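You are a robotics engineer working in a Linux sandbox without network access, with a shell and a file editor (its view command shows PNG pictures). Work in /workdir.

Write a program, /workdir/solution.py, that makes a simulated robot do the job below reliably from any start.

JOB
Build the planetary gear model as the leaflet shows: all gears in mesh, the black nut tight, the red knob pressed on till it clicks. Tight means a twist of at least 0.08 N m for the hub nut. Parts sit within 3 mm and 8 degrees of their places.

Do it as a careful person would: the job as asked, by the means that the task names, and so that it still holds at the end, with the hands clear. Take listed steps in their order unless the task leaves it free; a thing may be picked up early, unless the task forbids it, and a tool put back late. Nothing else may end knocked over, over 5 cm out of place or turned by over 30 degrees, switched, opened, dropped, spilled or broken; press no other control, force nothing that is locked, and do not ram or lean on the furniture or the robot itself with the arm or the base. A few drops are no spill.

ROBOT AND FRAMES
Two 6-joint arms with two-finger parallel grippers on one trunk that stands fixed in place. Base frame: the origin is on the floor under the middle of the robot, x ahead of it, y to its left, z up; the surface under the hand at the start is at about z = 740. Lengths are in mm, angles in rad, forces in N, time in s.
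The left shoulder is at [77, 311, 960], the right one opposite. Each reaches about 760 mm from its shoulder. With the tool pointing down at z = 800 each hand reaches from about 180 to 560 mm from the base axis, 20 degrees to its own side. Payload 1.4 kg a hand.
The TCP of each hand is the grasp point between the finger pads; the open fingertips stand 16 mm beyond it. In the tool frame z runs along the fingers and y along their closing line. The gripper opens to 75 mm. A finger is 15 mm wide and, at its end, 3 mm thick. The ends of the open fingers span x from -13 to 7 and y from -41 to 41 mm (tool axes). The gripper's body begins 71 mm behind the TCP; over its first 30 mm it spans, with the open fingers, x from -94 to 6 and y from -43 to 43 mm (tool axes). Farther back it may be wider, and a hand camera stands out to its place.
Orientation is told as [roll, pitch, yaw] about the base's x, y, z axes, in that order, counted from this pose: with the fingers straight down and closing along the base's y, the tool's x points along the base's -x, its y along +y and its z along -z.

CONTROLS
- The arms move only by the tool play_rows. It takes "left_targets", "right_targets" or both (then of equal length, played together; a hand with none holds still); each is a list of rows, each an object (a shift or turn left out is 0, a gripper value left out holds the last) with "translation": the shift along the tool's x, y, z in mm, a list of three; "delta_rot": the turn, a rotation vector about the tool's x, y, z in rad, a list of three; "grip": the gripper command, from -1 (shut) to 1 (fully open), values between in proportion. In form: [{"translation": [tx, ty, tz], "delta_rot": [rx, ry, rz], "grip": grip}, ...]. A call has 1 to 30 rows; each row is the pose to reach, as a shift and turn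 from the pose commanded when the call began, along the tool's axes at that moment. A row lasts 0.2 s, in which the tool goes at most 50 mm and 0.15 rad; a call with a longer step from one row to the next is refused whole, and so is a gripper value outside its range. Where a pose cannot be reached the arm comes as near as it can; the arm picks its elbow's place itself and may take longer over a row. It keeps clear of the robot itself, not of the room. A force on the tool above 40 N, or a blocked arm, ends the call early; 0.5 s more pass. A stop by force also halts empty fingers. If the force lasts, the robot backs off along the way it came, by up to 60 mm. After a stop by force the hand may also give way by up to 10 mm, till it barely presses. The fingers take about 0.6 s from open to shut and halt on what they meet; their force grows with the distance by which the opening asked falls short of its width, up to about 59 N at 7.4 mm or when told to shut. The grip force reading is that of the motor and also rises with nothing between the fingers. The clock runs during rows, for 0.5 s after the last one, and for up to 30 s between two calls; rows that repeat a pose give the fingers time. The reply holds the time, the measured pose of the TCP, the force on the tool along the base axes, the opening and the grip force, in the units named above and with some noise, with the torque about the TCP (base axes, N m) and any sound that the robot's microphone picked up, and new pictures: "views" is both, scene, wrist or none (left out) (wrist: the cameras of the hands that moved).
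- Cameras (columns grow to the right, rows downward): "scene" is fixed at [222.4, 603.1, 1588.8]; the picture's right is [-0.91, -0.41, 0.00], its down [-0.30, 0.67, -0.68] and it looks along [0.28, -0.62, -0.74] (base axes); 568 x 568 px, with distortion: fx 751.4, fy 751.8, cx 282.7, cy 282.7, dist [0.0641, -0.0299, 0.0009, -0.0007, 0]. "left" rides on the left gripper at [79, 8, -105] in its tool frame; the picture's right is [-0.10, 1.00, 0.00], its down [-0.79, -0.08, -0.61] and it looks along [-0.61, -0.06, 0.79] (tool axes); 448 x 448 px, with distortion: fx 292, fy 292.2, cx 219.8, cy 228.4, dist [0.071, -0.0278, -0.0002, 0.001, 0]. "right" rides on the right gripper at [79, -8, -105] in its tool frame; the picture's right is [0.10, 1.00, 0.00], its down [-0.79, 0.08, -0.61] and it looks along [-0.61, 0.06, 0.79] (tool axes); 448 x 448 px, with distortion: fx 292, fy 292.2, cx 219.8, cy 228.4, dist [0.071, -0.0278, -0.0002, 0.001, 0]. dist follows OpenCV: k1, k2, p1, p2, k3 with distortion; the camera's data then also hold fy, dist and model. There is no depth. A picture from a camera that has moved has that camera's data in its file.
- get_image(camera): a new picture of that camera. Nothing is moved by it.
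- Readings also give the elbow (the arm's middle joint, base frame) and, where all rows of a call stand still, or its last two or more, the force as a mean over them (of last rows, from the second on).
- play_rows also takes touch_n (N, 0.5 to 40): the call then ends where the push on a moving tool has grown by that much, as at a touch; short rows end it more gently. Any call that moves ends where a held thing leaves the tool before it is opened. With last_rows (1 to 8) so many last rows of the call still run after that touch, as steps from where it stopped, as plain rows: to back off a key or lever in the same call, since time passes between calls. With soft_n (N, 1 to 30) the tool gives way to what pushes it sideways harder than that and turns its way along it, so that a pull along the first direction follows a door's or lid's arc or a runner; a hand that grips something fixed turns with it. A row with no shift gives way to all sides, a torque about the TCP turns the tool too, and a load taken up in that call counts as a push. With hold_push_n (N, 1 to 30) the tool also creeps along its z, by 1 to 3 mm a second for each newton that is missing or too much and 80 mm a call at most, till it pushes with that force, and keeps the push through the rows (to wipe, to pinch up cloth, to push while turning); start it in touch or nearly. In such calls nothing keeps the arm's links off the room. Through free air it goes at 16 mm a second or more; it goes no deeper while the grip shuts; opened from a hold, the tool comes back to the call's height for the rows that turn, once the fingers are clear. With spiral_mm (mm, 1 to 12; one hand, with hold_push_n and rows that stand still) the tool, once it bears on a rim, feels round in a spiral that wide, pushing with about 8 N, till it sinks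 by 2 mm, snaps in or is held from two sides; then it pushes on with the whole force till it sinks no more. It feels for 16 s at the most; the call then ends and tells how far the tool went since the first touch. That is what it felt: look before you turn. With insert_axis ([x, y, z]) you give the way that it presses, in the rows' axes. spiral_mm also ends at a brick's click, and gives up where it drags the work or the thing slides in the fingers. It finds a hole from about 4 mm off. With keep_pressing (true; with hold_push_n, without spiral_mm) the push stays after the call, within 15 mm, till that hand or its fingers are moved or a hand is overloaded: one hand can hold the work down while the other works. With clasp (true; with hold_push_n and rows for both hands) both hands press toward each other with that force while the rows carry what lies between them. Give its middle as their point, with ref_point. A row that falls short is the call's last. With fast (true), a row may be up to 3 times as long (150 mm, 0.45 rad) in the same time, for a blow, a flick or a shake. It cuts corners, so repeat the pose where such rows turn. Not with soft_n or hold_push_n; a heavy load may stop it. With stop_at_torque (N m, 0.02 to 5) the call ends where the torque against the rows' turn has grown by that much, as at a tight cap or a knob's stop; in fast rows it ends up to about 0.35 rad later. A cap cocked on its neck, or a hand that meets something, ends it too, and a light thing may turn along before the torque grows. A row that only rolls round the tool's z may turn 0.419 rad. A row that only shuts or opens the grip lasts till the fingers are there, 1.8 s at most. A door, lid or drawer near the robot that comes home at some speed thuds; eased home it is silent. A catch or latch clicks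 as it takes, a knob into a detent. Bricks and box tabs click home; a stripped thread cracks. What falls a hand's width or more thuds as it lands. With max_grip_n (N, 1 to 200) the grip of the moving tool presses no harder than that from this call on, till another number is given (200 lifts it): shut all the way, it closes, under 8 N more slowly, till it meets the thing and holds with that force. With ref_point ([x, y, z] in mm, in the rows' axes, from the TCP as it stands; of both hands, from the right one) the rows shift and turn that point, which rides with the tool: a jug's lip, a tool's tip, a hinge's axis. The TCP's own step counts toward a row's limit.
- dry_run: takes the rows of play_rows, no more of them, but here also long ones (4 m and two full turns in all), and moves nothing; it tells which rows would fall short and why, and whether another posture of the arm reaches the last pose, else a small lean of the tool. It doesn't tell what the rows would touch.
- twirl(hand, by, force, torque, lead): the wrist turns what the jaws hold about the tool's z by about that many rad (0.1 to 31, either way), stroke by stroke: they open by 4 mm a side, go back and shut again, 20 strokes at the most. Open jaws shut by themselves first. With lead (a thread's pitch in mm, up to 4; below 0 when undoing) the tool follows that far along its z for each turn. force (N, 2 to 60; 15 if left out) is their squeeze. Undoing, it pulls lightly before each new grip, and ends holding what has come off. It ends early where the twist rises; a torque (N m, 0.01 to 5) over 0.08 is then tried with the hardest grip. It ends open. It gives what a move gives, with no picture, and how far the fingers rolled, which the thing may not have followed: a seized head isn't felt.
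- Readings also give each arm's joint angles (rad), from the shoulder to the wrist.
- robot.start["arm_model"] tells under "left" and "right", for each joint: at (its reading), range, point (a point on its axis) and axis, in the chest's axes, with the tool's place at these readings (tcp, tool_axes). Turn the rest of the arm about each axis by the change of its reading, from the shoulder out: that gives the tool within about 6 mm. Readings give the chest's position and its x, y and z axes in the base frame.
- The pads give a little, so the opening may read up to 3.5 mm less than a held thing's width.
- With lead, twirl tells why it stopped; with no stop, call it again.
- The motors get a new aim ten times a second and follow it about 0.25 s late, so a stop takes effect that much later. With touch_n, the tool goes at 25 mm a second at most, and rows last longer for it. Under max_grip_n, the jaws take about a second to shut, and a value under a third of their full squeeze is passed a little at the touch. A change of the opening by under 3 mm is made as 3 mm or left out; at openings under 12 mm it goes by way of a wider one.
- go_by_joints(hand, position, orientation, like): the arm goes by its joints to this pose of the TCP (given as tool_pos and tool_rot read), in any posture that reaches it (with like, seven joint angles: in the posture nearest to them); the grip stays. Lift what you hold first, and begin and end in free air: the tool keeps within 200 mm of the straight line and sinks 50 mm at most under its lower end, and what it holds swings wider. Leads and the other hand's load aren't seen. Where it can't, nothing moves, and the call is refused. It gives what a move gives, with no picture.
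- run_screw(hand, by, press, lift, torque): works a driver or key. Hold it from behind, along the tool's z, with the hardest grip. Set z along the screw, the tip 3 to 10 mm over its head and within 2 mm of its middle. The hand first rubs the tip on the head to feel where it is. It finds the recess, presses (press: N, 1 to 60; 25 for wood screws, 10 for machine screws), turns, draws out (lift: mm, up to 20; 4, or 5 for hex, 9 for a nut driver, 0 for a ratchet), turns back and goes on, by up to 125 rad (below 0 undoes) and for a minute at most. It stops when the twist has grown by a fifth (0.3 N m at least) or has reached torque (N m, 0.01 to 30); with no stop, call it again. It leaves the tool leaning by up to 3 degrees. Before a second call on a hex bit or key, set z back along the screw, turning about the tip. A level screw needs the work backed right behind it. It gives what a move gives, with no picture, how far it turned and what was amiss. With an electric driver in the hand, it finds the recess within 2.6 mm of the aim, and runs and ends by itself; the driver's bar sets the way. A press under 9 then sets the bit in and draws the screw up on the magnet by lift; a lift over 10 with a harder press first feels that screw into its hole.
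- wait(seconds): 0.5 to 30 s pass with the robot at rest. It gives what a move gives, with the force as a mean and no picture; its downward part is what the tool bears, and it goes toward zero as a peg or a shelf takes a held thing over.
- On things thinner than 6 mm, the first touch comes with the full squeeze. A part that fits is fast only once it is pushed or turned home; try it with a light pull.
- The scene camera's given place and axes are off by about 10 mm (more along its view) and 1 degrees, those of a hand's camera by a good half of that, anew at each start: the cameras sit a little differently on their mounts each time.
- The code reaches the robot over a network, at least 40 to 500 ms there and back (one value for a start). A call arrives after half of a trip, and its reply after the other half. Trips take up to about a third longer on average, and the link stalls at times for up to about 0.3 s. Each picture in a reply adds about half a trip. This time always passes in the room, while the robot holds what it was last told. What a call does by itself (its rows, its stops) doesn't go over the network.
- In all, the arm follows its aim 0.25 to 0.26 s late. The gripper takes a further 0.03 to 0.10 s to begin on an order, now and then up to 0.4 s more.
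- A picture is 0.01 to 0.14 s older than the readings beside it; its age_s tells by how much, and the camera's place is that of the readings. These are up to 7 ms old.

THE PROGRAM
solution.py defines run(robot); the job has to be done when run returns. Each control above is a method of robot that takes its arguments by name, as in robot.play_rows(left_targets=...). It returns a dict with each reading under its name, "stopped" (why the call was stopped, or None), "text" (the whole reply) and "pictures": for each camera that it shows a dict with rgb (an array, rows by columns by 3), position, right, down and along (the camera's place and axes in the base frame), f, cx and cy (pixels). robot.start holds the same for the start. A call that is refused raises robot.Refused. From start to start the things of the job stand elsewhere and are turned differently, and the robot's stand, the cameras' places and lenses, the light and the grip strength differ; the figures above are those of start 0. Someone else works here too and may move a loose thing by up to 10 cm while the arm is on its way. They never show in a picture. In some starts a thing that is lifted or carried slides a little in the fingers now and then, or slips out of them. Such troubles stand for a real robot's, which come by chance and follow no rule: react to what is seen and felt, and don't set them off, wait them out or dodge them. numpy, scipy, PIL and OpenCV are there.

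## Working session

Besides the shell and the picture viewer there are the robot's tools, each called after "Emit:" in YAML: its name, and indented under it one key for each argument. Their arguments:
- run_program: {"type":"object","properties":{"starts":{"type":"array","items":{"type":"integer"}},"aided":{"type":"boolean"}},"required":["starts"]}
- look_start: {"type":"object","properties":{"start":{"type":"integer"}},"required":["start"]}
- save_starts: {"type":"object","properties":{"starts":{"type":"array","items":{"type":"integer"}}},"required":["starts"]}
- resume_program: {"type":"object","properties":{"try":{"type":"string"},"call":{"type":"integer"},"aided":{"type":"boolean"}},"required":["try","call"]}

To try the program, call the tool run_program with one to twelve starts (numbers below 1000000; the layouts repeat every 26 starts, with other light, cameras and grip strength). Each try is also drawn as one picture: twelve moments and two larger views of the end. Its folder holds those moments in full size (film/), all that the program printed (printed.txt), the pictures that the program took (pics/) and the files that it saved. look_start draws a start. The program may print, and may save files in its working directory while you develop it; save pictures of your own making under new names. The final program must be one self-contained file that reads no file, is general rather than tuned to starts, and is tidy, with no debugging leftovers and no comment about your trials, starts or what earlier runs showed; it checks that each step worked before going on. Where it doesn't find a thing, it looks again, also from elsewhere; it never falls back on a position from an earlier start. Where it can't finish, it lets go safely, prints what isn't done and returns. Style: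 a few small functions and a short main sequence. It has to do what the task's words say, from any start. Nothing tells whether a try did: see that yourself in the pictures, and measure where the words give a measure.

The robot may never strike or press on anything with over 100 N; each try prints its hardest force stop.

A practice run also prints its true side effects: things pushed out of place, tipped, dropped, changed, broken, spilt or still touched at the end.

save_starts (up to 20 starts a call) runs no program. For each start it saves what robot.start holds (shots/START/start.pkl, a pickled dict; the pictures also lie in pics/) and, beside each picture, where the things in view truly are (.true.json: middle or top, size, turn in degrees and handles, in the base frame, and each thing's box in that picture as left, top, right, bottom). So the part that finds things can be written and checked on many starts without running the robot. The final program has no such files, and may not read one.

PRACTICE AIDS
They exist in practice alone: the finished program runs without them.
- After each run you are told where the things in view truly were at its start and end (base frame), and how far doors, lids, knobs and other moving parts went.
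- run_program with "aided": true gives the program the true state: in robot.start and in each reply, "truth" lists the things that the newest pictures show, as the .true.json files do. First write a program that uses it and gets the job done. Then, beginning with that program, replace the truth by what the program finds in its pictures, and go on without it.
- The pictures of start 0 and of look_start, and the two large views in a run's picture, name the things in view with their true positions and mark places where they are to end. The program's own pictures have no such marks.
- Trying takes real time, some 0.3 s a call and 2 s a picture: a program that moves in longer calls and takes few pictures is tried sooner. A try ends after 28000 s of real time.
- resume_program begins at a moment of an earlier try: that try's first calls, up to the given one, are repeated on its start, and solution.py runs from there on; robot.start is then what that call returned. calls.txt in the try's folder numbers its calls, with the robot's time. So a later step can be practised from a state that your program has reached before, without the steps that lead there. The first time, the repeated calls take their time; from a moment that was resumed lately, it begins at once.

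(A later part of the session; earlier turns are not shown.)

```bash
cd /workdir && cat src/d_see.py src/e_kin.py src/f_arm.py
```

```text
# ---------------------------------------------------------------- pictures

# Colours as log(red / green), log(blue / green) and log brightness, each less that of the table's wood.
SAMPLES = [(WOOD, 0, 0, 0), (WOOD, 0.01, 0, -0.55), (GREY, -0.22, 0.39, -0.3), (WHITE, -0.2, 0.34, 0.4),
           (BLACK, -0.2, 0.37, -1.3), (BLACK, 0, 0.05, -1.45), (ORANGE, 0.5, -0.33, -0.5), (ORANGE, 0.55, -0.33, -1.2),
           (YELLOW, 0, -0.75, -0.4), (YELLOW, 0, -0.75, -1.1), (BLUE, -0.72, 0.98, -0.5), (BLUE, -0.45, 0.85, -1.2),
           (GREEN, -0.95, -0.22, -0.7), (GREEN, -0.6, -0.25, -1.3), (RED, 0.8, 0.28, -0.6), (RED, 0.68, 0.1, -1.2)]
# MAY_LOOK[paint, colour]: how well a colour seen in a picture suits a paint in light, shade or mirror.
MAY_LOOK = np.eye(10, 9)
MAY_LOOK[[GREY, GREY, WHITE, BLACK, STEEL, STEEL, STEEL], [WHITE, BLACK, GREY, GREY, GREY, WHITE, BLACK]] = 0.8
MAY_LOOK[[ORANGE, YELLOW, BLUE, GREEN, RED, STEEL], [BLACK, BLACK, BLACK, BLACK, BLACK, WOOD]] = 0.4
WIDE = (6, 4, 2, 1, 0.7)  # pixels within which an edge is looked for, round by round
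FOUND = 0.36  # the share of its edges that a part has to show


def colours_of(rgb):
    logs = np.log(cv2.GaussianBlur(rgb.astype(np.float32), (0, 0), 0.7) + 8)
    tone = np.stack([logs[..., 0] - logs[..., 1], logs[..., 2] - logs[..., 1], logs.mean(2)], 2)
    some, wood = tone[::3, ::3].reshape(-1, 3), np.array([0.23, -0.4, 4.8])
    for spread in 0.2, 0.12, 0.08:
        alike = (length(some[:, :2] - wood[:2]) < spread) & (some[:, 2] > 4.2)
        if alike.sum() > 200:
            wood = np.median(some[alike], 0)
    samples, weight = np.array(SAMPLES), np.float32([1, 1, 0.45])
    points = (samples[:, 1:] + wood).astype(np.float32) * weight
    return samples[:, 0].astype(np.uint8)[((tone * weight) @ points.T - (points ** 2).sum(1) / 2).argmax(2)]


class View:
    """A picture, its lens, where the camera stood, and the known things that hide parts of it."""

    def __init__(self, picture):
        self.rgb = picture["rgb"]
        self.light = (self.rgb.astype(np.float32) / 255) ** 2.2
        self.colours = colours_of(self.rgb)
        self.focal = np.array([picture["f"], picture["fy"]])
        self.centre = np.array([picture["cx"], picture["cy"]])
        self.dist = picture["dist"]
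        axes = Rotation.from_matrix(np.c_[picture["right"], picture["down"], picture["along"]])
        self.pose = pose(picture["position"], axes.as_matrix())
        self.blockers = []

    def pixels(self, local):
        x, y = np.moveaxis(local[..., :2] / np.maximum(local[..., 2:], 1.0), -1, 0)
        k1, k2, p1, p2, _ = self.dist
        r2 = np.minimum(x * x + y * y, 1.5)
        gain = 1 + k1 * r2 + k2 * r2 * r2 + np.clip(2 * p1 * y + 2 * p2 * x, -0.01, 0.01)
        return np.stack([x * gain + p2 * r2, y * gain + p1 * r2], -1) * self.focal + self.centre

    def project(self, points):
        return self.pixels(carry(inv(self.pose), points))

    @cached_property
    def open_colours(self):
        return np.where(self.shadow(self.blockers), 9, self.colours).astype(np.uint8)

    def shadow(self, placed):
        """The pixels that these meshes cover."""
        mask = np.zeros(self.colours.shape, np.uint8)
        for mesh, frame in placed:
            for quad in np.clip(self.project(carry(frame, mesh.quads)) * 4, -9000, 9000).round().astype(np.int32):
                cv2.fillConvexPoly(mask, quad, 1, shift=2)
        return mask


def first_hits(rays, placed):
    """Depth, normal and paint of the nearest face on each ray, all in the camera's frame."""
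    depth, normal, paint = np.full(len(rays), 1e5), np.zeros((len(rays), 3)), np.full(len(rays), -1)
    for mesh, frame in placed:
        quads, normals = carry(frame, mesh.quads), mesh.normals @ frame[:3, :3].T
        level = (normals * quads[:, 0]).sum(1)
        front = np.flatnonzero(level < -1e-6)
        spots = quads[front, :, :2] / np.maximum(quads[front, :, 2:], 1.0)
        (left, top), (right, bottom) = spots.min(1).T, spots.max(1).T
        ray, face = np.nonzero((rays[:, :1] > left) & (rays[:, :1] < right) & (rays[:, 1:2] > top) & (rays[:, 1:2] < bottom))
        walls = np.cross(quads[front], np.roll(quads[front], -1, 1))
        inside = (np.einsum("nkj,nj->nk", walls[face], rays[ray]) <= 1e-9).all(1)
        ray, face = ray[inside], front[face[inside]]
        reach = level[face] / (rays[ray] * normals[face]).sum(1)
        np.minimum.at(depth, ray, reach)
        first = reach <= depth[ray]
        normal[ray[first]], paint[ray[first]] = normals[face[first]], mesh.paints[face[first]]
    return depth, normal, paint


class Edges:
    """Points on those edges of a mesh that a view should show, and the edges that it does show beside them."""

    def __init__(self, view, mesh, frame, others=(), spacing=2.0):
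        self.view, local = view, inv(view.pose) @ frame
        facing = ((mesh.quads[:, 0] - inv(local)[:3, 3]) * mesh.normals).sum(1) < 0
        one, other = facing[mesh.sides.T]
        ends = carry(local, mesh.ends)
        index = np.flatnonzero(((one != other) | (mesh.sharp & one)) & (ends[:, :, 2] > 30).all(1))
        marks = np.r_[0, np.cumsum(length(np.diff(view.pixels(ends[index]), axis=1)[:, 0]))]
        steps = np.arange(0.5, marks[-1], max(spacing, marks[-1] / 2500))
        which = np.searchsorted(marks, steps) - 1
        share, index = ((steps - marks[which]) / np.diff(marks)[which])[:, None], index[which]
        points = ends[index, 0] * (1 - share) + ends[index, 1] * share
        at, across = view.pixels(points), unit(np.cross(ends[index, 0], ends[index, 1]) * [1, 1, 0])
        placed = [(m, inv(view.pose) @ f) for m, f in [(mesh, frame), *others, *view.blockers]]
        rays = np.concatenate([points / points[:, 2:] + side * across * 0.1 / view.focal[0] for side in (-1, 1)])
        depth, normal, paint = [np.array(np.split(found, 2)) for found in first_hits(rays, placed)]
        differ = (np.abs(depth[0] - depth[1]) > 1.5) | (paint[0] != paint[1]) | ((normal[0] * normal[1]).sum(1) < 0.8)
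        keep = differ & (depth.min(0) > points[:, 2] - 4) & ((at > 3) & (at < len(view.rgb) - 4)).all(1)
        self.at, self.across, self.paints = at[keep], across[keep, :2], paint[:, keep]
        self.points = carry(view.pose, points[keep])
        self.index, self.share = index[keep], share[keep]  # dev

    def slopes(self, frame):
        """Pixels across each edge for each component of a nudge of the frame."""
        here = self.view.project(self.points)
        gain = np.stack([((self.view.project(self.points + 0.01 * axis) - here) * self.across).sum(1) * 100 for axis in np.eye(3)], 1)
        return np.c_[gain, np.cross(self.points - frame[:3, 3], gain)]

    def seen(self, reach):
        """Offsets of the picture's edges across each point, and how well each suits in contrast and colours."""
        steps = np.arange(-reach - 2, reach + 2.1, 0.5)
        lines = (self.at[:, None] + steps[:, None] * self.across[:, None]).astype(np.float32)
        along = (self.across[:, None, ::-1] * [0.8, -0.8]).astype(np.float32)
        light = sum(cv2.remap(self.view.light, lines + side * along, None, cv2.INTER_CUBIC, borderMode=cv2.BORDER_REPLICATE)
                    for side in (-1, 0, 1)) / 3
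        slope = length(ndimage.gaussian_filter1d(light, 1.3, axis=1, order=1))
        before, here, after = slope[:, 3:-5], slope[:, 4:-4], slope[:, 5:-3]
        peak = (here > before) & (here >= after)
        contrast = here / (np.abs(light[:, 4:-4]).mean(2) + 0.01) ** 0.55
        colours = cv2.remap(self.view.colours, lines, None, cv2.INTER_NEAREST, borderMode=cv2.BORDER_REPLICATE)
        strength = peak * contrast ** 2 / (contrast ** 2 + 0.035 ** 2)
        for (paint, opposite), side in zip((self.paints, self.paints[::-1]), (colours[:, :-8], colours[:, 8:])):
            suits = np.where(paint[:, None] < 0, 1 - (side == opposite[:, None]), MAY_LOOK[paint[:, None], side])
            strength = strength * (0.25 + 0.75 * suits)
        return steps[4:-4] + peak * 0.25 * (before - after) / np.minimum(before - 2 * here + after, -1e-9), strength


def fit(views, mesh, frame, doubt, others=(), widths=(4, 2, 1, 0.7)):
    """The frame in which the mesh's edges best lie on those of the views, and how much of them was found.
    The doubt is that of the first guess, as a nudge."""
    guess, prior = frame, np.diag(1 / np.array(doubt, float) ** 2)
    for width in widths:
        edges = [found for found in (Edges(view, mesh, frame, others) for view in views) if len(found.at)]
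        if not edges:
            return frame, 0.0
        slopes = np.concatenate([found.slopes(frame) for found in edges])
        offsets, strength = map(np.concatenate, zip(*(found.seen(np.ceil(3 * width)) for found in edges)))
        step, back = np.zeros(6), prior @ gap(frame, guess)
        for _ in range(8):
            pull = strength * np.exp(-0.5 * ((offsets - (slopes @ step)[:, None]) / width) ** 2)
            support = pull.sum(1) / (pull.sum(1) + 0.3)
            weighted = slopes.T * support / (2 * width) ** 2
            step = np.linalg.solve(weighted @ slopes + prior, weighted @ ((pull * offsets).sum(1) / (pull.sum(1) + 1e-9)) + back)
        frame = nudged(frame, step)
    return frame, support.mean()


def top_view(view, corner, shape, height, step):
    """The colours that the view shows in a level plane, on a grid; 9 where it shows none."""
    spots = np.stack([*(np.indices(shape) * step + np.reshape(corner, (2, 1, 1))), np.full(shape, height)], 2)
    return cv2.remap(view.open_colours, view.project(spots).astype(np.float32), None, cv2.INTER_NEAREST, borderValue=9)


def stencil(quads, step):
    """Weights that add up to 1 over a flat shape, and to -1 over a band round it."""
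    half, band = int((np.abs(quads).max() + 9) / step), np.ones((int(12 / step) | 1,) * 2)
    inside = np.zeros((2 * half + 1,) * 2, np.float32)
    for quad in ((quads[..., ::-1] / step + half) * 4).round().astype(np.int32):
        cv2.fillConvexPoly(inside, quad, 1, shift=2)
    around = cv2.dilate(inside, band) - inside
    return inside / inside.sum() - around / around.sum()


def search(view, kind, rest, centre, half, step, colours=None, count=1):
    """The best places for a part that lies like rest, within half of the centre, as (score up to 1, frame)."""
    corner, shape = np.subtract(centre[:2], half), tuple(int(2 * size / step) + 1 for size in np.broadcast_to(half, 2))
    worth = np.float32([-1] + [-0.3] * 8 + [0])
    worth[colours or kind.colours] = 1
    middle = carry(rest, kind.middle)
    level = np.median(carry(rest, kind.points)[:, 2]) if kind is not BASE else PLATE + TABLE
    plane = worth[top_view(view, corner, shape, level, step)]
    slant = np.clip((centre[:2] - view.pose[:2, 3]) / (view.pose[2, 3] - level), -2, 2)
    period = kind.period if tilt_of(rest) < 1 else np.pi
    best, turns = np.zeros(shape, np.float32), np.zeros(shape)
    for yaw in circle(max(1, round(period / 0.13)), period) if (plane > 0).any() else []:
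        quads = carry(spun(kind, rest, yaw), kind.mesh.quads) - [*middle[:2], level]
        scores = cv2.filter2D(plane, -1, stencil(quads[..., :2] + quads[..., 2:] * slant, step), borderType=cv2.BORDER_CONSTANT) / 2
        turns[scores > best], best = yaw, np.maximum(scores, best)
    found = []
    for _ in range(count):
        cell = np.unravel_index(best.argmax(), shape)
        found.append((best[cell], flat(*(corner + step * np.array(cell) - middle[:2])) @ spun(kind, rest, turns[cell])))
        cv2.circle(best, (int(cell[1]), int(cell[0])), int(18 / step), 0, -1)
    return found


def fit_part(views, kind, frame, doubt, others=(), widths=WIDE):
    """Fits a part from the guess and from each of its twins; gives the best frame and support."""
    yaws = circle(kind.twins, kind.same) if tilt_of(frame) < 1 else (0, np.pi)
    tries = [fit(views, kind.mesh, spun(kind, frame, yaw), doubt, others, widths[:-1]) for yaw in yaws]
    return fit(views, kind.mesh, max(tries, key=lambda found: found[1])[0], doubt, others, widths[-2:])


# ---------------------------------------------------------------- the arms' geometry

DOWN = np.diag([-1.0, 1, -1, 1])
UPPER_ARM, FOREARM, WRIST, HAND = 264.0, np.array([245.0, 60.0]), 74.0, np.array([44.0, 0, 166.3])
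# Joints are counted so that both arms share them: swing, shoulder, elbow, pitch, lean, roll.
LOW_LIMITS, HIGH_LIMITS = np.array([-2.5, -1.45, -1.05, -3.0, -1.45, -2.0]), np.array([2.5, 2.0, 1.2, -0.1, 1.45, 2.0])


def tool_of(foot, joints):
    """The tool's frame, for an arm whose swing axis passes through foot at the shoulder's height."""
    swing, shoulder, elbow, pitch, lean, roll = joints
    return (flat(*foot, swing) @ flat(20) @ tipped(shoulder) @ flat(z=UPPER_ARM) @ tipped(elbow) @ flat(FOREARM[0], 0, FOREARM[1])
            @ tipped(pitch) @ flat(z=-WRIST) @ pose(rotation=turn([lean, 0, 0])) @ flat(yaw=roll) @ DOWN @ flat(*HAND))


def joints_of(foot, tools):
    """The joints for one or many tool frames, and how far (rad) they are inside their limits."""
    x, y, z = np.moveaxis(tools[..., :3, 3] - tools[..., :3, :3] @ HAND - foot, -1, 0)
    swing, axes = np.arctan2(y, x), (tools @ DOWN)[..., :3, :3]
    cos, sin = np.cos(swing)[..., None], np.sin(swing)[..., None]
    out, side = cos * axes[..., 0, :] + sin * axes[..., 1, :], cos * axes[..., 1, :] - sin * axes[..., 0, :]
    slope = np.arctan2(out[..., 2], axes[..., 2, 2])
    ahead, up = np.hypot(x, y) - 20 + WRIST * np.sin(slope), z + WRIST * np.cos(slope)
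    fore = length(FOREARM)
    bend = np.arccos(np.clip((ahead ** 2 + up ** 2 - UPPER_ARM ** 2 - fore ** 2) / (2 * UPPER_ARM * fore), -1, 1))
    shoulder = np.arctan2(ahead, up) - np.arctan2(fore * np.sin(bend), UPPER_ARM + fore * np.cos(bend))
    elbow = bend - np.arctan2(*FOREARM)
    lean, roll = -np.arcsin(np.clip(side[..., 2], -1, 1)), np.arctan2(side[..., 0], side[..., 1])
    joints = np.stack([swing, shoulder, elbow, slope - shoulder - elbow, lean, roll], -1)
    return joints, np.minimum(joints - LOW_LIMITS, HIGH_LIMITS - joints).min(-1)


def off_trunk(tools):
    """How far (mm) the gripper's back, fingers and camera stay from the space that the robot keeps round its trunk."""
    x, _, z, _ = np.moveaxis(tools @ np.array([[-70, 0, -92, 1], [-18, 0, -24, 1], [90, 0, -105, 1]]).T, -2, 0)
    return (np.hypot(np.maximum(x - 186, 0), np.maximum(z - 860, 0)) - [50, 30, 10]).min(-1)


def sag(joints):
    """What the links' own weight adds to the joints' readings."""
    upper, fore, hand = np.cumsum(joints[1:4])
    return np.array([0, 10 * np.sin(upper) - 7 * np.cos(fore), 7 * np.cos(fore), -7 * np.sin(hand), 0, 0]) / 1000


def levers(joints, point=(0, 0, 0)):
    """How fast a point of the tool rises with each joint."""
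    heights = [carry(tool_of(np.zeros(3), joints + step), point)[2] for step in np.r_[np.zeros((1, 6)), np.eye(6) / 1000]]
    return (np.array(heights[1:]) - heights[0]) * 1000


# ---------------------------------------------------------------- one arm

FRICTION = np.array([8.5, 26, 18, 15, 15, 14]) / 1000  # rad by which a joint trails its command
BACKLASH = np.array([3.1, 1.7, 0.5, 0.4, 1.7, 1.9]) / 1000  # rad by which it trails its own reading
RUN_UP = np.array([8, 20, 15, 20, 14, 14]) / 1000  # rad that it needs to settle into sliding one way
STIFFNESS = np.array([80, 80, 80, 10, 10, 10]) * 1000.0  # N mm per rad


class Mishap(Exception):
    """A step went wrong in a way that calls for a fresh look."""


class Arm:
    """Moves one hand by its joints, and knows where it truly is from the readings and what its camera taught it."""

    def __init__(self, robot, side):
        self.robot, self.side, self.sign = robot, side, 1 if side == "left" else -1
        self.foot = np.array(robot.start["chest position"]) + [60, 300 * self.sign, 0]
        self.offsets, self.trim = np.zeros(6), np.zeros((2, 6))
        self.grip, self.weight, self.load, self.hold, self.parked = 1.0, 0.0, None, None, False
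        self.note(robot.start)
        self.aim, self.unsure = self.read, True
        self.told_mount = self.mount = inv(self.read) @ View(robot.start["pictures"][side]).pose

    def note(self, reply):
        self.reply, self.opening = reply, reply[self.side + "_opening"]
        rotation = Rotation.from_euler("xyz", reply[self.side + "_tool_rot"]).as_matrix()
        self.read = pose(reply[self.side + "_tool_pos"], rotation) @ DOWN

    @property
    def joints(self):
        read, aim = joints_of(self.foot, np.array([self.read, self.aim]))[0]
        return read + self.offsets + sag(read) + BACKLASH * np.tanh(4 * (read - aim) / FRICTION)

    @property
    def tool(self):
        return tool_of(self.foot, self.joints)

    def solve(self, frame):
        """The joints for a tool frame; beyond the arm's reach, the tool leans outward till it gets there."""
        x, y = unit(frame[:2, 3] - self.foot[:2])
        joints, room = joints_of(self.foot, np.array([nudged(frame, [0, 0, 0, y * lean, -x * lean, 0]) for lean in np.arange(0, 0.8, 0.02)]))
        return np.clip(joints[(room > 0).argmax()], LOW_LIMITS, HIGH_LIMITS)

    def look(self):
        view = View(self.robot.get_image(camera=self.side)["pictures"][self.side])
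        self.read = view.pose @ inv(self.told_mount)
        view.arm, view.joints, view.opening = self, self.joints - self.offsets, self.opening
        self.place(view)
        keep(view)  # dev
        return view

    def place(self, view):
        view.tool = tool_of(self.foot, view.joints + self.offsets)
        view.pose, view.blockers = view.tool @ self.mount, [(fingers(view.opening), view.tool), (BODY, view.tool)]

    def own(self, view):
        """The view in the tool's frame."""
        view = copy(view)
        view.pose, view.blockers = self.mount, [(mesh, np.eye(4)) for mesh, _ in view.blockers]
        return view

    def steps(self, start, end):
        """Tool frames from start to end, both joints, each within a row's limits of the one before."""
        step = gap(tool_of(self.foot, start), tool_of(self.foot, end))
        if length(step[:3]) < 48 and length(step[3:]) < 0.145:
            return [tool_of(self.foot, end)]
        return self.steps(start, (start + end) / 2) + self.steps((start + end) / 2, end)

    def play(self, rows, push=0.0):
        """Commands these joints, a row each, pushing down with so many newtons; raises Mishap at an early end."""
        if self.unsure:
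            angles = Rotation.from_matrix((self.read @ DOWN)[:3, :3]).as_euler("xyz")
            self.aim, self.unsure = pose(self.read[:3, 3], turn(turn_of(self.read))), False
            self.note(self.robot.go_by_joints(hand=self.side, position=list(self.aim[:3, 3]), orientation=list(angles)))
        loads = self.weight - np.broadcast_to(push, len(rows))
        rows = [row - self.offsets - sag(row) + (load and load * levers(row, PAD) / STIFFNESS) for row, load in zip(rows, loads)]
        rows = [joints_of(self.foot, self.aim)[0], *np.clip(rows, LOW_LIMITS - 0.05, HIGH_LIMITS + 0.06)]
        frames, self.parked = [frame for pair in zip(rows, rows[1:]) for frame in self.steps(*pair)], False
        for first in range(0, len(frames), 30):
            chunk = frames[first:first + 30]
            targets = [{"translation": list(step[:3, 3]), "delta_rot": list(turn_of(step)), "grip": self.grip} for step in inv(self.aim) @ chunk]
            self.note(self.robot.play_rows(**{self.side + "_targets": targets}))
            self.aim = chunk[-1]
            remark(self.reply)  # dev
            if self.reply["stopped"] or "out of reach" in self.reply["text"]:
                self.aim, self.unsure = self.read, True
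                raise Mishap(self.reply["stopped"] or "out of reach")

    def open(self, opening):
        self.grip = float(np.clip(opening / 37.5 - 1, -1, 1))
        self.note(self.robot.play_rows(**{self.side + "_targets": [{"grip": self.grip}]}))
        remark(self.reply)  # dev

    def follow(self, frames, push=0.0):
        """Moves through the frames, a row each, with each joint's command ahead by its friction."""
        last, lead, rows = self.joints, np.zeros(6), []
        for joints in map(self.solve, frames):
            lead, last = np.clip(lead + 4 * (joints - last), -FRICTION, FRICTION), joints
            rows.append(joints + lead)
        self.play(rows + rows[-1:], push)

    def glide(self, goal, pace=12.0):
        start = self.tool
        step = gap(start, goal)
        count = int(max(length(step[:3]) / pace, length(step[3:]) / 0.08)) + 2
        self.follow([nudged(start, step * share) for share in np.arange(1, count + 1) / count])

    def rise(self, height, pace=12.0):
        self.glide(raised(self.tool, height), pace)

    def sink(self, goal, rise=12, depth=0):
        """Backs up, then comes down through the goal and on by depth, with every joint sliding its own fixed way
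        so that friction repeats itself. Gives the joints wanted at the end, and the trim for that way."""
        heights = np.r_[np.linspace(rise, 0, 9), -np.linspace(0, depth, int(depth / 4 + 1.9))[1:], -depth]
        path = np.array([self.solve(raised(goal, height)) for height in heights])
        way = np.array([1, 1, 1 if path[8, 2] > path[0, 2] else -1, -1, -1, 1])
        trim = self.trim[int(way[2] > 0)]
        fade = np.maximum(1 - (1 - heights[:, None] / rise) * [1.6, 1, 1, 1, 1.6, 1.6], 0)
        path -= way * np.maximum(RUN_UP - way * (path[8] - path[0]), 0) * fade
        self.play([path[0] - way * FRICTION] * 2 + list(path + way * FRICTION + trim))
        return path[-1], trim

    def land(self, goal, within=2.0, rise=12):
        """Comes to rest on a goal in free air, and learns from the miss."""
        for _ in range(3):
            wanted, trim = self.sink(goal, rise)
            trim[:] = np.clip(trim + 0.4 * (wanted - self.joints), -0.02, 0.02)
            miss = gap(self.tool, goal)
            log("   land", miss[:3], np.degrees(miss[3:]), (self.joints - wanted) * 1000, trim * 1000)  # dev
            if length(miss[:3] * [1, 1, 0.5]) < within:
                break

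    def points(self):
        """Points of the hand and its load, in the tool's frame."""
        return np.r_[hand_points(self.opening), carry(self.hold, self.load.kind.points)] if self.load else hand_points(self.opening)

    def travel(self, goal, parts, floor=70):
        """Goes to the goal by the joints, as high as the parts on the way require; on long ways, floor mm up at least."""
        relief, points = Relief([part for part in parts if part is not self.load], 15), self.points()
        start, end = self.joints, self.solve(goal)
        ends = gap(self.tool, goal)
        relief.heights = np.maximum(relief.heights + 15, TABLE + floor * (length(ends[:2]) > 60))
        count = int(max(length(ends[:3]) / 36, np.abs(end - start).max() / 0.1, length(ends[3:]) / 0.11)) + 3
        frames = [tool_of(self.foot, joints) for joints in np.linspace(start, end, count)]
        needs = ndimage.maximum_filter1d(np.maximum([-relief.headroom(carry(frame, points)) for frame in frames], 0), 3)
        lifts = np.minimum(np.maximum.accumulate(needs), np.maximum.accumulate(needs[::-1])[::-1])
        rows = [self.solve(raised(frame, lift)) for frame, lift in zip(frames, lifts)]
        if lifts[0] > 3:
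            self.rise(lifts[0])
        leads = FRICTION * np.clip((end - start) * 20, -1, 1)
        self.play([row + leads for row in rows[1:] + rows[-1:]])
        if lifts[-1] > 3:
            self.glide(goal)
```

```bash
cd /workdir && cat src/g_bench.py src/h_plan.py
```

```text
# ---------------------------------------------------------------- finding things

LYING = [4, 4, 3, 0.012, 0.012, 0.15]  # the doubt about a part that lies on the table
COUNTS = {RACK: 1, PLANET: 3, SUN: 1, RING: 1, KEEPER: 1, CRANK: 1, NUT: 1, KNOB: 1}


def viewpoints(arm, point, distance, parts, yaws=(0, -0.5, 0.5, -1, 1, -1.4, 1.4), pitches=(0, 0.2, 0.4, 0.6, 0.8)):
    """Free tool frames from which the point shows in the middle of the picture's open half, plainest first."""
    heading, frames = np.arctan2(*(point - arm.foot)[1::-1]), []
    relief, points = Relief([part for part in parts if part is not arm.load], 15), arm.points()
    for yaw, pitch in sorted(((yaw, pitch) for yaw in yaws for pitch in pitches), key=lambda pair: abs(pair[0]) + 1.5 * abs(pair[1])):
        frame = pose(point) @ flat(yaw=heading + yaw) @ tipped(-pitch) @ DOWN @ pose(np.array([0.33, 0, -0.94]) * distance - arm.mount[:3, 3])
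        if joints_of(arm.foot, frame)[1] > 0.05 and frame[0, 3] > 180 and relief.headroom(carry(frame, points)) > 20:
            frames.append(frame)
    return frames


def calibrate(arms, groups, mount_doubt):
    """Finds the joints' offsets, the cameras' mounts and the base's places under which all sightings agree.
    A group holds the sightings of one place, each as (view, the base's frame in the camera's).
    Gives the last place and its misfit in mm."""
    guesses = [group[0][0].pose @ group[0][1] for group in groups]

    def unpack(values):
        own = dict(zip(arms, values[:24].reshape(2, 12)))
        return ({arm: part[:6] * [0.015, 0.01, 0.01, 0.03, 0.03, 0.04] for arm, part in own.items()},
                {arm: nudged(arm.mount, part[6:] * mount_doubt) for arm, part in own.items()},
                [flat(*guess[:2, 3] + 30 * part[:2], TABLE, yaw_of(guess) + 0.2 * part[2]) for guess, part in zip(guesses, values[24:].reshape(-1, 3))])

    def misfit(values):
        offsets, mounts, places = unpack(values)
        gaps = [gap(place, tool_of(view.arm.foot, view.joints + offsets[view.arm]) @ mounts[view.arm] @ seen)
                for place, group in zip(places, groups) for view, seen in group]
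        return np.r_[values, np.ravel(gaps * np.array([1.5, 1.5, 1.5, 300, 300, 300]))]

    result = least_squares(misfit, np.zeros(24 + 3 * len(groups)), loss="soft_l1")
    offsets, mounts, places = unpack(result.x)
    for arm in arms:
        arm.offsets, arm.mount = offsets[arm], mounts[arm]
    return places[-1], np.sqrt(np.mean(result.fun[-6 * len(groups[-1]):] ** 2)) / 1.5


def find_fingers(arm, views):
    """Corrects the camera's mount by where the open fingers show in its pictures."""
    views = [arm.own(view) for view in views]
    for view in views:
        view.blockers = [(BODY, flat(z=21))]
    frame, support = fit(views, fingers(views[0].opening), np.eye(4), [3, 3, 3, 0.002, 0.002, 0.002], widths=WIDE)
    log("fingers", frame[:3, 3], support)  # dev
    if support > FOUND:
        arm.mount = inv(frame) @ arm.mount


def table_in(views):
    """Which cells of a relief are table: the outline round the largest patch of wood."""
    colours = np.array([top_view(view, Relief.CORNER, np.array(Relief.SHAPE) // 4, TABLE, 4) for view in views])
    patches = ndimage.label(ndimage.binary_opening(2 * (colours == WOOD).sum(0) > (colours < 9).sum(0), iterations=3))[0]
    cells = np.argwhere(patches == np.bincount(patches.ravel())[1:].argmax() + 1)
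    return cv2.fillConvexPoly(np.zeros(Relief.SHAPE, np.uint8), cv2.convexHull(4 * cells[:, ::-1].astype(np.int32)), 1)


def bearing_rests(rack, point):
    """How a bearing seen near this point may lie at the rack: on a peg, leaning on a post, on the strip or beside it."""
    x, y = carry(inv(rack), point)[:2]
    post = min(POSTS, key=lambda post: abs(post[0] - x))
    distance, rests = np.hypot(x - post[0], y), []
    if distance < 13:
        rests.append(flat(*post, 12))
    if 6 < distance < 24:
        rests.append(flat(*post, 0, np.arctan2(y, x - post[0])) @ flat(14, 0, 8.8) @ tipped(0.37))
    if distance > 12:
        rests.append(flat(x, y, 5 if abs(x) < 75 and abs(y) < 18 else 0))
    return [rack @ rest for rest in rests]


class Bench:
    """The two arms and what is known of the things on the table."""

    def __init__(self, robot):
        self.robot, self.arms = robot, [Arm(robot, "right"), Arm(robot, "left")]
        self.parts, self.sightings, self.base, self.table = [], [], None, None
        TRUTH["bench"] = self  # dev

    def all(self, kind):
        return [part for part in self.parts if part.kind is kind]

    def around(self, part):
        """The meshes that may hide a part."""
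        return [other.placed for other in self.parts if other is not part and not other.lost
                and length(other.centre - part.centre) < 30 + other.kind.radius + part.kind.radius]

    def go(self, arm, goal):
        for other in self.arms:
            if other is not arm:
                self.park(other)
        arm.travel(goal, self.parts)

    def park(self, arm):
        if not arm.parked:
            arm.travel(flat(*arm.foot[:2], 0, arm.sign * 0.6) @ flat(270, 0, 940) @ DOWN, self.parts)
            arm.parked = True

    def overview(self):
        views = []
        for arm in self.arms:
            arm.open(75)
            for swing, reach, pitch in [(-0.25, 290, 0), (-0.25, 430, 0.4), (0.25, 430, 0.4), (0.7, 430, 0.4), (0.85, 300, 0), (0.3, 290, 0)]:
                self.go(arm, flat(*arm.foot[:2], 0, -arm.sign * swing) @ flat(reach, 0, 950) @ tipped(-pitch) @ DOWN)
                views.append(arm.look())
        return views

    def views_of(self, point, distance, count):
        """Pictures of a point from a few sides, by the nearer arm."""
        arm, views = min(self.arms, key=lambda arm: length(arm.foot - point)), []
        arm.open(75)
        frames = next((frames for extra in (0, 50, 120) if (frames := viewpoints(arm, point, distance + extra, self.parts))), [])
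        for frame in frames[:3 * count:3]:
            self.go(arm, frame)
            views.append(arm.look())
        return views

    def spot(self, views, kind, known=()):
        """The likeliest places of a kind in the views, apart from each other and from the known parts, best first."""
        found, taken = [], [part.centre for part in known]
        for view in views:
            axis = view.pose[:3, :3] @ [0, -0.35, 1]
            centre = view.pose[:3, 3] + axis * (TABLE - view.pose[2, 3]) / axis[2]
            for rest in raised(np.array(kind.rests), TABLE):
                for score, frame in search(view, kind, rest, centre, 340, 2.5, count=COUNTS.get(kind, 1) + 2):
                    middle = carry(frame, kind.middle)
                    if score > 0.35 and 150 < middle[0] < 860:
                        found.append(search(view, kind, rest, middle, 30 + kind.radius, 1.5)[0])
        found.sort(key=lambda item: -item[0])
        log("spot", kind.name, [("%.2f" % s, carry(f, kind.middle)[:2].round()) for s, f in found[:6]])  # dev
        frames = []
        for score, frame in found:
            middle = carry(frame, kind.middle)
            if score > 0.45 and all(length((middle - other)[:2]) > 35 for other in taken):
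                frames.append(frame)
                taken.append(middle)
        return frames

    def learn_arms(self):
        """Looks at the base from many postures and calibrates both arms on it; tells whether the sightings agree."""
        group = []
        for arm in self.arms:
            arm.open(75)
            for distance in 240, 300, 370:
                frames = viewpoints(arm, self.base.centre - [0, 0, 12], distance, self.parts, pitches=(-0.3, 0, 0.25, 0.5, 0.7))
                if len(frames) > 5:
                    break
            joints, chosen = joints_of(arm.foot, np.reshape(frames, (-1, 4, 4)))[0], [0][:len(frames)]
            while len(chosen) < min(7, len(frames)):
                chosen.append(length((joints[:, None] - joints[chosen]) * [1, 1, 1, 1, 1, 0.5]).min(1).argmax())
            for index in sorted(chosen, key=lambda index: joints[index, 5] + joints[index, 4]):
                self.go(arm, frames[index])
                view = arm.look()
                frame = search(view, BASE, flat(z=TABLE), self.base.centre, 190, 2)[0][1]
                frame, support = fit_part([view], BASE, frame, [15, 15, 15, 0.08, 0.08, 0.1], widths=(12, 8, 8) + WIDE)
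                log("sight", view.number, frame[:3, 3], np.degrees(turn_of(frame)), "%.2f" % support)  # dev
                if support > 0.44:
                    group.append((view, inv(view.pose) @ frame))
                    self.base.frame = flat(*frame[:2, 3], TABLE, yaw_of(frame))
        if len(group) < 6:
            return False
        calibrate(self.arms, self.sightings + [group], [4, 4, 5, 0.01, 0.01, 0.01])
        for arm in {view.arm for view, _ in group}:
            find_fingers(arm, [view for view, _ in group if view.arm is arm])
        self.base.frame, misfit = calibrate(self.arms, self.sightings + [group], [0.5, 0.5, 0.5, 0.003, 0.003, 0.003])
        log("calibrated %.2f" % misfit, [(a.offsets * 1000, gap(a.told_mount, a.mount) * [1, 1, 1, 1e3, 1e3, 1e3]) for a in self.arms], truly(self.base))  # dev
        if misfit < 1.5:
            self.sightings.append(group)
        return misfit < 1.5

    def find_bearings(self, views):
        """The frames of the bearings at the rack, clearest first."""
        rack, found = self.all(RACK)[0], []
        frame, support = fit_part(views, RACK, rack.frame, [6, 6, 4, 0.012, 0.012, 0.05], widths=(8,) + WIDE)
        log("rack", frame[:3, 3], np.degrees(turn_of(frame)), "%.2f" % support)  # dev
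        if support > FOUND:
            rack.frame = frame
        for _, dark in search(views[-1], BEARING, raised(rack.frame, 9), rack.centre, 105, 1.0, [BLACK], 6):
            for rest in bearing_rests(rack.frame, dark[:3, 3]):
                tilt = 0.1 if tilt_of(inv(rack.frame) @ rest) > 0.1 else 0.02
                found.append(fit(views, BEARING.mesh, rest, [3, 3, 0.7, tilt, tilt, 0.01], [rack.placed], WIDE))
        frames = []
        for frame, support in sorted(found, key=lambda item: -item[1]):
            if support > FOUND and all(length((frame - other)[:2, 3]) > 17 for other in frames):
                frames.append(frame)
                log("  bearing", frame[:3, 3], np.degrees(tilt_of(frame)).round(), "%.2f" % support, truly(Part(BEARING, frame)))  # dev
        return frames

    def at_rack(self, part):
        return part.kind is BEARING and any((np.abs(carry(inv(rack.frame), part.centre)[:2]) < [88, 31]).all() for rack in self.all(RACK))

    def notice(self, view, part):
        """Finds a loose part in the view, up to a hand's width from where it was; tells how far it has gone."""
        kind, old = part.kind, part.centre
        if self.at_rack(part):
            frames = [frame for frame in self.find_bearings([view]) if length(frame[:3, 3] - old) < 20]
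        else:
            frames, others = [], [other.centre for other in self.all(kind) if other is not part and not other.lost]
            guesses = [(score - length(carry(frame, kind.middle) - old) / 500, frame) for rest in kind.rests
                       for score, frame in search(view, kind, raised(rest, TABLE), old, 125 + kind.radius, 1.5, count=len(others) + 1)
                       if score > 0.3 and all(length((carry(frame, kind.middle) - other)[:2]) > kind.radius + 5 for other in others)]
            for _, frame in sorted(guesses, key=lambda item: -item[0])[:2]:
                frames.append(fit_part([view], kind, frame, self.doubt(part), self.around(part)))
            log("  notice", kind.name, ["%.2f" % s for s, _ in guesses], ["%.2f" % s for _, s in frames])  # dev
            frames = [frame for frame, support in sorted(frames, key=lambda item: -item[1]) if support > FOUND]
        if not frames:
            return np.inf
        part.frame, part.lost = turned_like(kind, frames[0], part.frame), False
        log("  noticed", view.number, kind.name, part.centre, part.centre - old, truly(part))  # dev
        return length((part.centre - old)[:2])

    def doubt(self, part):
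        return np.add(LYING, [0, 0, 0, 0.05, 0.05, 0] if part.kind is KNOB or tilt_of(part.frame) > 0.1 else 0)

    def seek(self, part):
        """Looks for a lost part: near where it was, then all over the table."""
        known = [other for other in self.all(part.kind) if not other.lost]
        for looks in lambda: self.views_of(part.centre * [1, 1, 0] + [0, 0, TABLE], 270, 2), self.overview:
            for frame in self.spot(looks(), part.kind, known)[:2]:
                part.frame = frame
                if any(self.notice(view, part) < np.inf for view in self.views_of(part.centre, 190, 1)):
                    return
        raise Mishap(f"the {part.kind.name} is nowhere to be seen")

    def set_base(self, frame):
        self.base.frame = frame
        for part in self.parts:
            if part.seat is not None:
                part.frame = frame @ part.seat

    def sight_base(self, view):
        """Places the base, and all that is built on it, by this view; tells how far it has gone."""
        old = self.base.frame
        held = [(view.arm.load.kind.mesh, view.tool @ view.arm.hold)] if view.arm.load else []
        for moved in False, True:
            if moved:
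                self.set_base(search(view, BASE, flat(z=TABLE), old[:3, 3], 220, 2, list(range(1, 9)))[0][1])
                self.set_base(self.base.frame @ flat(yaw=np.pi / 2 * np.round(yaw_of(inv(self.base.frame) @ old) / (np.pi / 2))))
            others = held + [part.placed for part in self.parts if part.seat is not None]
            frame, support = fit([view], BASE.mesh, self.base.frame, [6, 6, 4, 0.012, 0.012, 0.03], others, (8,) + WIDE)
            log("  base", view.number, gap(old, frame) * [1, 1, 1, 57, 57, 57], "%.2f" % support)  # dev
            if support > FOUND:
                self.set_base(frame)
                return length((frame - old)[:2, 3])
        self.set_base(old)
        return np.inf

    def survey(self):
        views = self.overview()
        self.table = table_in(views)
        for frame in self.spot(views, BASE)[:2]:
            self.base = Part(BASE, frame)
            self.parts = [self.base]
            if self.learn_arms() or self.learn_arms():
                break
        else:
            raise Mishap("the base wasn't found")
        for view in views:
            view.arm.place(view)
            del view.open_colours
        for kind, count in COUNTS.items():
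            self.parts += [Part(kind, frame) for frame in self.spot(views, kind)[:count]]
        for rack in self.all(RACK):
            self.parts += [Part(BEARING, frame) for frame in self.find_bearings(self.views_of(rack.centre, 200, 2))[:3]]


# ---------------------------------------------------------------- choosing the hand, the grip and the place

Grip = namedtuple("Grip", "frame width fits")  # the tool's frame in the part's; whether it will do for building in
Move = namedtuple("Move", "arm grip goal final")
PITCHES = np.array([0, 0.25, 0.45, 0.6, 0.72, 0.82])
PLAY = 16  # mm by which the fingers open wider than the part


def grips(width, spots, fits=True, pitches=PITCHES, frame=np.eye(4)):
    """Grips with the pads' middle at each (x, y, z, yaw), the tool pitched about the line on which they close."""
    return [Grip(frame @ flat(*spot) @ tipped(-pitch) @ DOWN @ pose(-PAD), width, fits and abs(pitch) < 0.3)
            for spot in spots for pitch in pitches]


def all_round(x, y, z, count=24, start=0.0):
    return [(x, y, z, start + yaw) for yaw in circle(count)]


LAID = inv(KNOB.rests[0])
RIGHTING = grips(18.8, [(6, 0, 9.4, np.pi)], False, [0.72], LAID)[0]  # a grip by which the lying knob can be stood up
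GRIPS = {
    BASE: grips(7.6, all_round(0, 0, 54)),
    BEARING: grips(21, all_round(0, 0, 4.5)),
    PLANET: grips(39.7, all_round(0, 0, 8, 12, np.pi / 12)),
    SUN: grips(20, all_round(0, 0, 23)) + grips(14, all_round(0, 0, 32, 6), False, (0.9, 1.0)),
    RING: grips(13.4, [spot for angle in circle(18) + np.pi / 36 for spot in all_round(57.9 * np.cos(angle), 57.9 * np.sin(angle), 8, 2, angle + np.pi / 2)]),
    KEEPER: [grip for skew in (0, -0.35, 0.35) for x, y in PINS for grip in grips(19, all_round(x, y, 5.5, 2, np.arctan2(y, x) + skew), not skew)],
    CRANK: grips(26, all_round(0, 0, 5.5, 2)) + grips(6, all_round(52, 0, 16), False),
    NUT: grips(27.4, all_round(0, 0, 10)),
    KNOB: (grips(18.8, all_round(0, 0, 19)) + grips(18.8, all_round(6, 0, 9.4, 2), False, np.r_[PITCHES, -PITCHES[1:4]], LAID)
           + grips(26, all_round(0, 0, 9, 2, np.pi / 2), False, frame=LAID)),
}


def strain(arm, tools):
    """How awkward each of these tool frames is for the arm; infinite if it can't come down on it."""
    (joints, room), high = joints_of(arm.foot, tools), joints_of(arm.foot, raised(tools, 25))[1]
    cost = 2 * np.arccos(np.clip(-tools[..., 2, 2], -1, 1)) + 0.15 * np.abs(joints[..., 5]) + 2 * np.maximum(0.35 - room, 0)
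    return np.where(np.minimum(room, high) > 0.04, cost, np.inf)


def crowding(reliefs, tool, openings):
    """How close the hand comes to other things there, by a narrow and a wide relief; infinite if it would touch."""
    points = carry(tool, np.concatenate([hand_points(opening) for opening in openings]))
    narrow, wide = (relief.headroom(points) for relief in reliefs)
    return np.inf if narrow < -3.5 else 0.6 * (wide < -3.5)


def best_move(bench, part, goals, costs, final):
    """The easiest way to take the part to one of the goals, or None."""
    others = [other for other in bench.parts if other is not part and (part is not bench.base or other.seat is None)]
    reliefs, options = [Relief(others, margin) for margin in (3, 8)], []
    for arm in bench.arms:
        for grip in GRIPS[part.kind]:
            tool = part.frame @ grip.frame
            cost = strain(arm, tool) + 0.1 * length(gap(arm.tool, tool)[3:]) + 0.2 * arm.parked if grip.fits or not final else np.inf
            if cost < np.inf and len(goals):
                totals = cost + crowding(reliefs, tool, (grip.width, grip.width + PLAY)) + costs + strain(arm, goals @ grip.frame) * (1 + final)
                options += [(totals[index], Move(arm, grip, goals[index], final)) for index in totals.argsort()[:24]]
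    best, found = np.inf, None
    for cost, move in sorted(options, key=lambda option: option[0]):
        if cost >= best:
            break
        cost += crowding(reliefs, move.goal @ move.grip.frame, (move.grip.width, move.grip.width + 10))
        if cost < best:
            best, found = cost, move
    if found: log("plan", part.kind.name, found.arm.side, "final" if final else found.goal[:3, 3], "cost %.2f" % best, "tilt %.2f" % tilt_of(part.frame @ found.grip.frame @ DOWN), "rolls", [joints_of(found.arm.foot, f @ found.grip.frame)[0][5].round(1) for f in (part.frame, found.goal)])  # dev
    return found


def builders(bench):
    """The arms that reach all over the base with the fingers pointing down."""
    return [arm for arm in bench.arms if 250 < length((bench.base.centre - arm.foot)[:2]) < 435]


def free_places(bench, part, rests, arms):
    """Frames in which the part would lie on bare table, handy for one of these arms; and what speaks against each."""
    bare = (Relief([other for other in bench.parts if other is not part and (part is not bench.base or other.seat is None)], 0).heights == TABLE) * bench.table
    cells = np.mgrid[0:480:20, 200:1200:20].reshape(2, -1).T
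    room = cv2.distanceTransform(bare, cv2.DIST_L2, 5)[tuple(cells.T)] - part.kind.radius
    spots = cells + Relief.CORNER
    strays, ways = np.array([np.abs(length(spots - arm.foot[:2]) - 350) for arm in arms]), length(spots - part.centre[:2])
    costs = strays.min(0) / 100 + np.maximum((110 if part.kind is KNOB else 50) - room, 0) / 30 + ways / 1000 + (ways < 40)
    if part is bench.base:
        costs += np.minimum(strays.max(0), 100) / 50
    good = np.flatnonzero((room > (8 if part is bench.base else 22)) & (strays.min(0) < 75) & (spots[:, 0] > 200))
    good = good[costs[good].argsort()[:150]]
    middle = pose(-part.kind.middle * [1, 1, 0])
    turns = [flat(yaw=yaw) @ middle @ rest for yaw in circle(12) for rest in rests]
    return (np.array([flat(*spot, TABLE) for spot in spots[good]]).reshape(-1, 1, 4, 4) @ turns).reshape(-1, 4, 4), np.repeat(costs[good], len(turns))


def next_move(bench, part, seats):
    """Straight to a seat if a grip allows it; else to a handy place on the table, upright if that can be done."""
    arms, lying = builders(bench) if len(seats) else bench.arms, tilt_of(part.frame) > 1
    move = best_move(bench, part, bench.base.frame @ seats, 0, True) if len(seats) else None
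    upright = [flat(z=1.5) @ tipped(lean) for lean in (-0.2, 0.2)] if lying else [np.eye(4)]
    move = move or best_move(bench, part, *free_places(bench, part, upright, arms), False)
    if lying and not move:
        goals, costs = free_places(bench, part, part.kind.rests[:1], arms)
        move = best_move(bench, part, goals, costs + 3 * np.min([strain(arm, goals @ RIGHTING.frame) for arm in arms], 0), False)
    return move


def best_drag(bench, part):
    """The arm, and the tool frames from and to which its shut fingertips can drag the part nearer."""
    others = [other for other in bench.parts if other is not part]
    reliefs, points = [Relief(others, margin) for margin in (3, 8)], carry(part.frame, part.kind.points)
    axis = part.centre if tilt_of(part.frame) > 1 else part.frame[:3, 3]
    radii, options = length((points - axis)[:, :2]), []
    for arm, side, lean, aside in product(bench.arms, (-1, 1), (0.6, 0.7, 0.8, 0.9, 1.0), (0, -0.4, 0.4, -0.8, 0.8)):
        top = flat(*axis[:2], points[radii < radii.min() + 4, 2].max(), np.arctan2(*(axis - arm.foot)[1::-1]))
        start = top @ flat(-radii.min() - 1) @ tipped(-lean) @ flat(yaw=side * np.pi / 2) @ DOWN @ flat(z=-15)
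        shift = top[:3, :3] @ [-60 * np.cos(aside), 60 * np.sin(aside), 0]
        lane = min(reliefs[1].headroom(points + share * shift) for share in (0.5, 1))
        cost = strain(arm, start) + abs(aside) + 3 * (lane < -5) + sum(crowding(reliefs, pose(share * shift) @ start, (0,)) for share in (0, 0.5, 1))
        options.append((cost, arm, start, pose(shift) @ start))
    cost, *drag = min(options, key=lambda option: option[0])
    log("drag", part.kind.name, drag[0].side, "cost %.2f" % cost, "tilt %.2f" % tilt_of(drag[1] @ DOWN))  # dev
    if cost == np.inf:
        raise Mishap(f"the {part.kind.name} is out of reach")
    return drag
```

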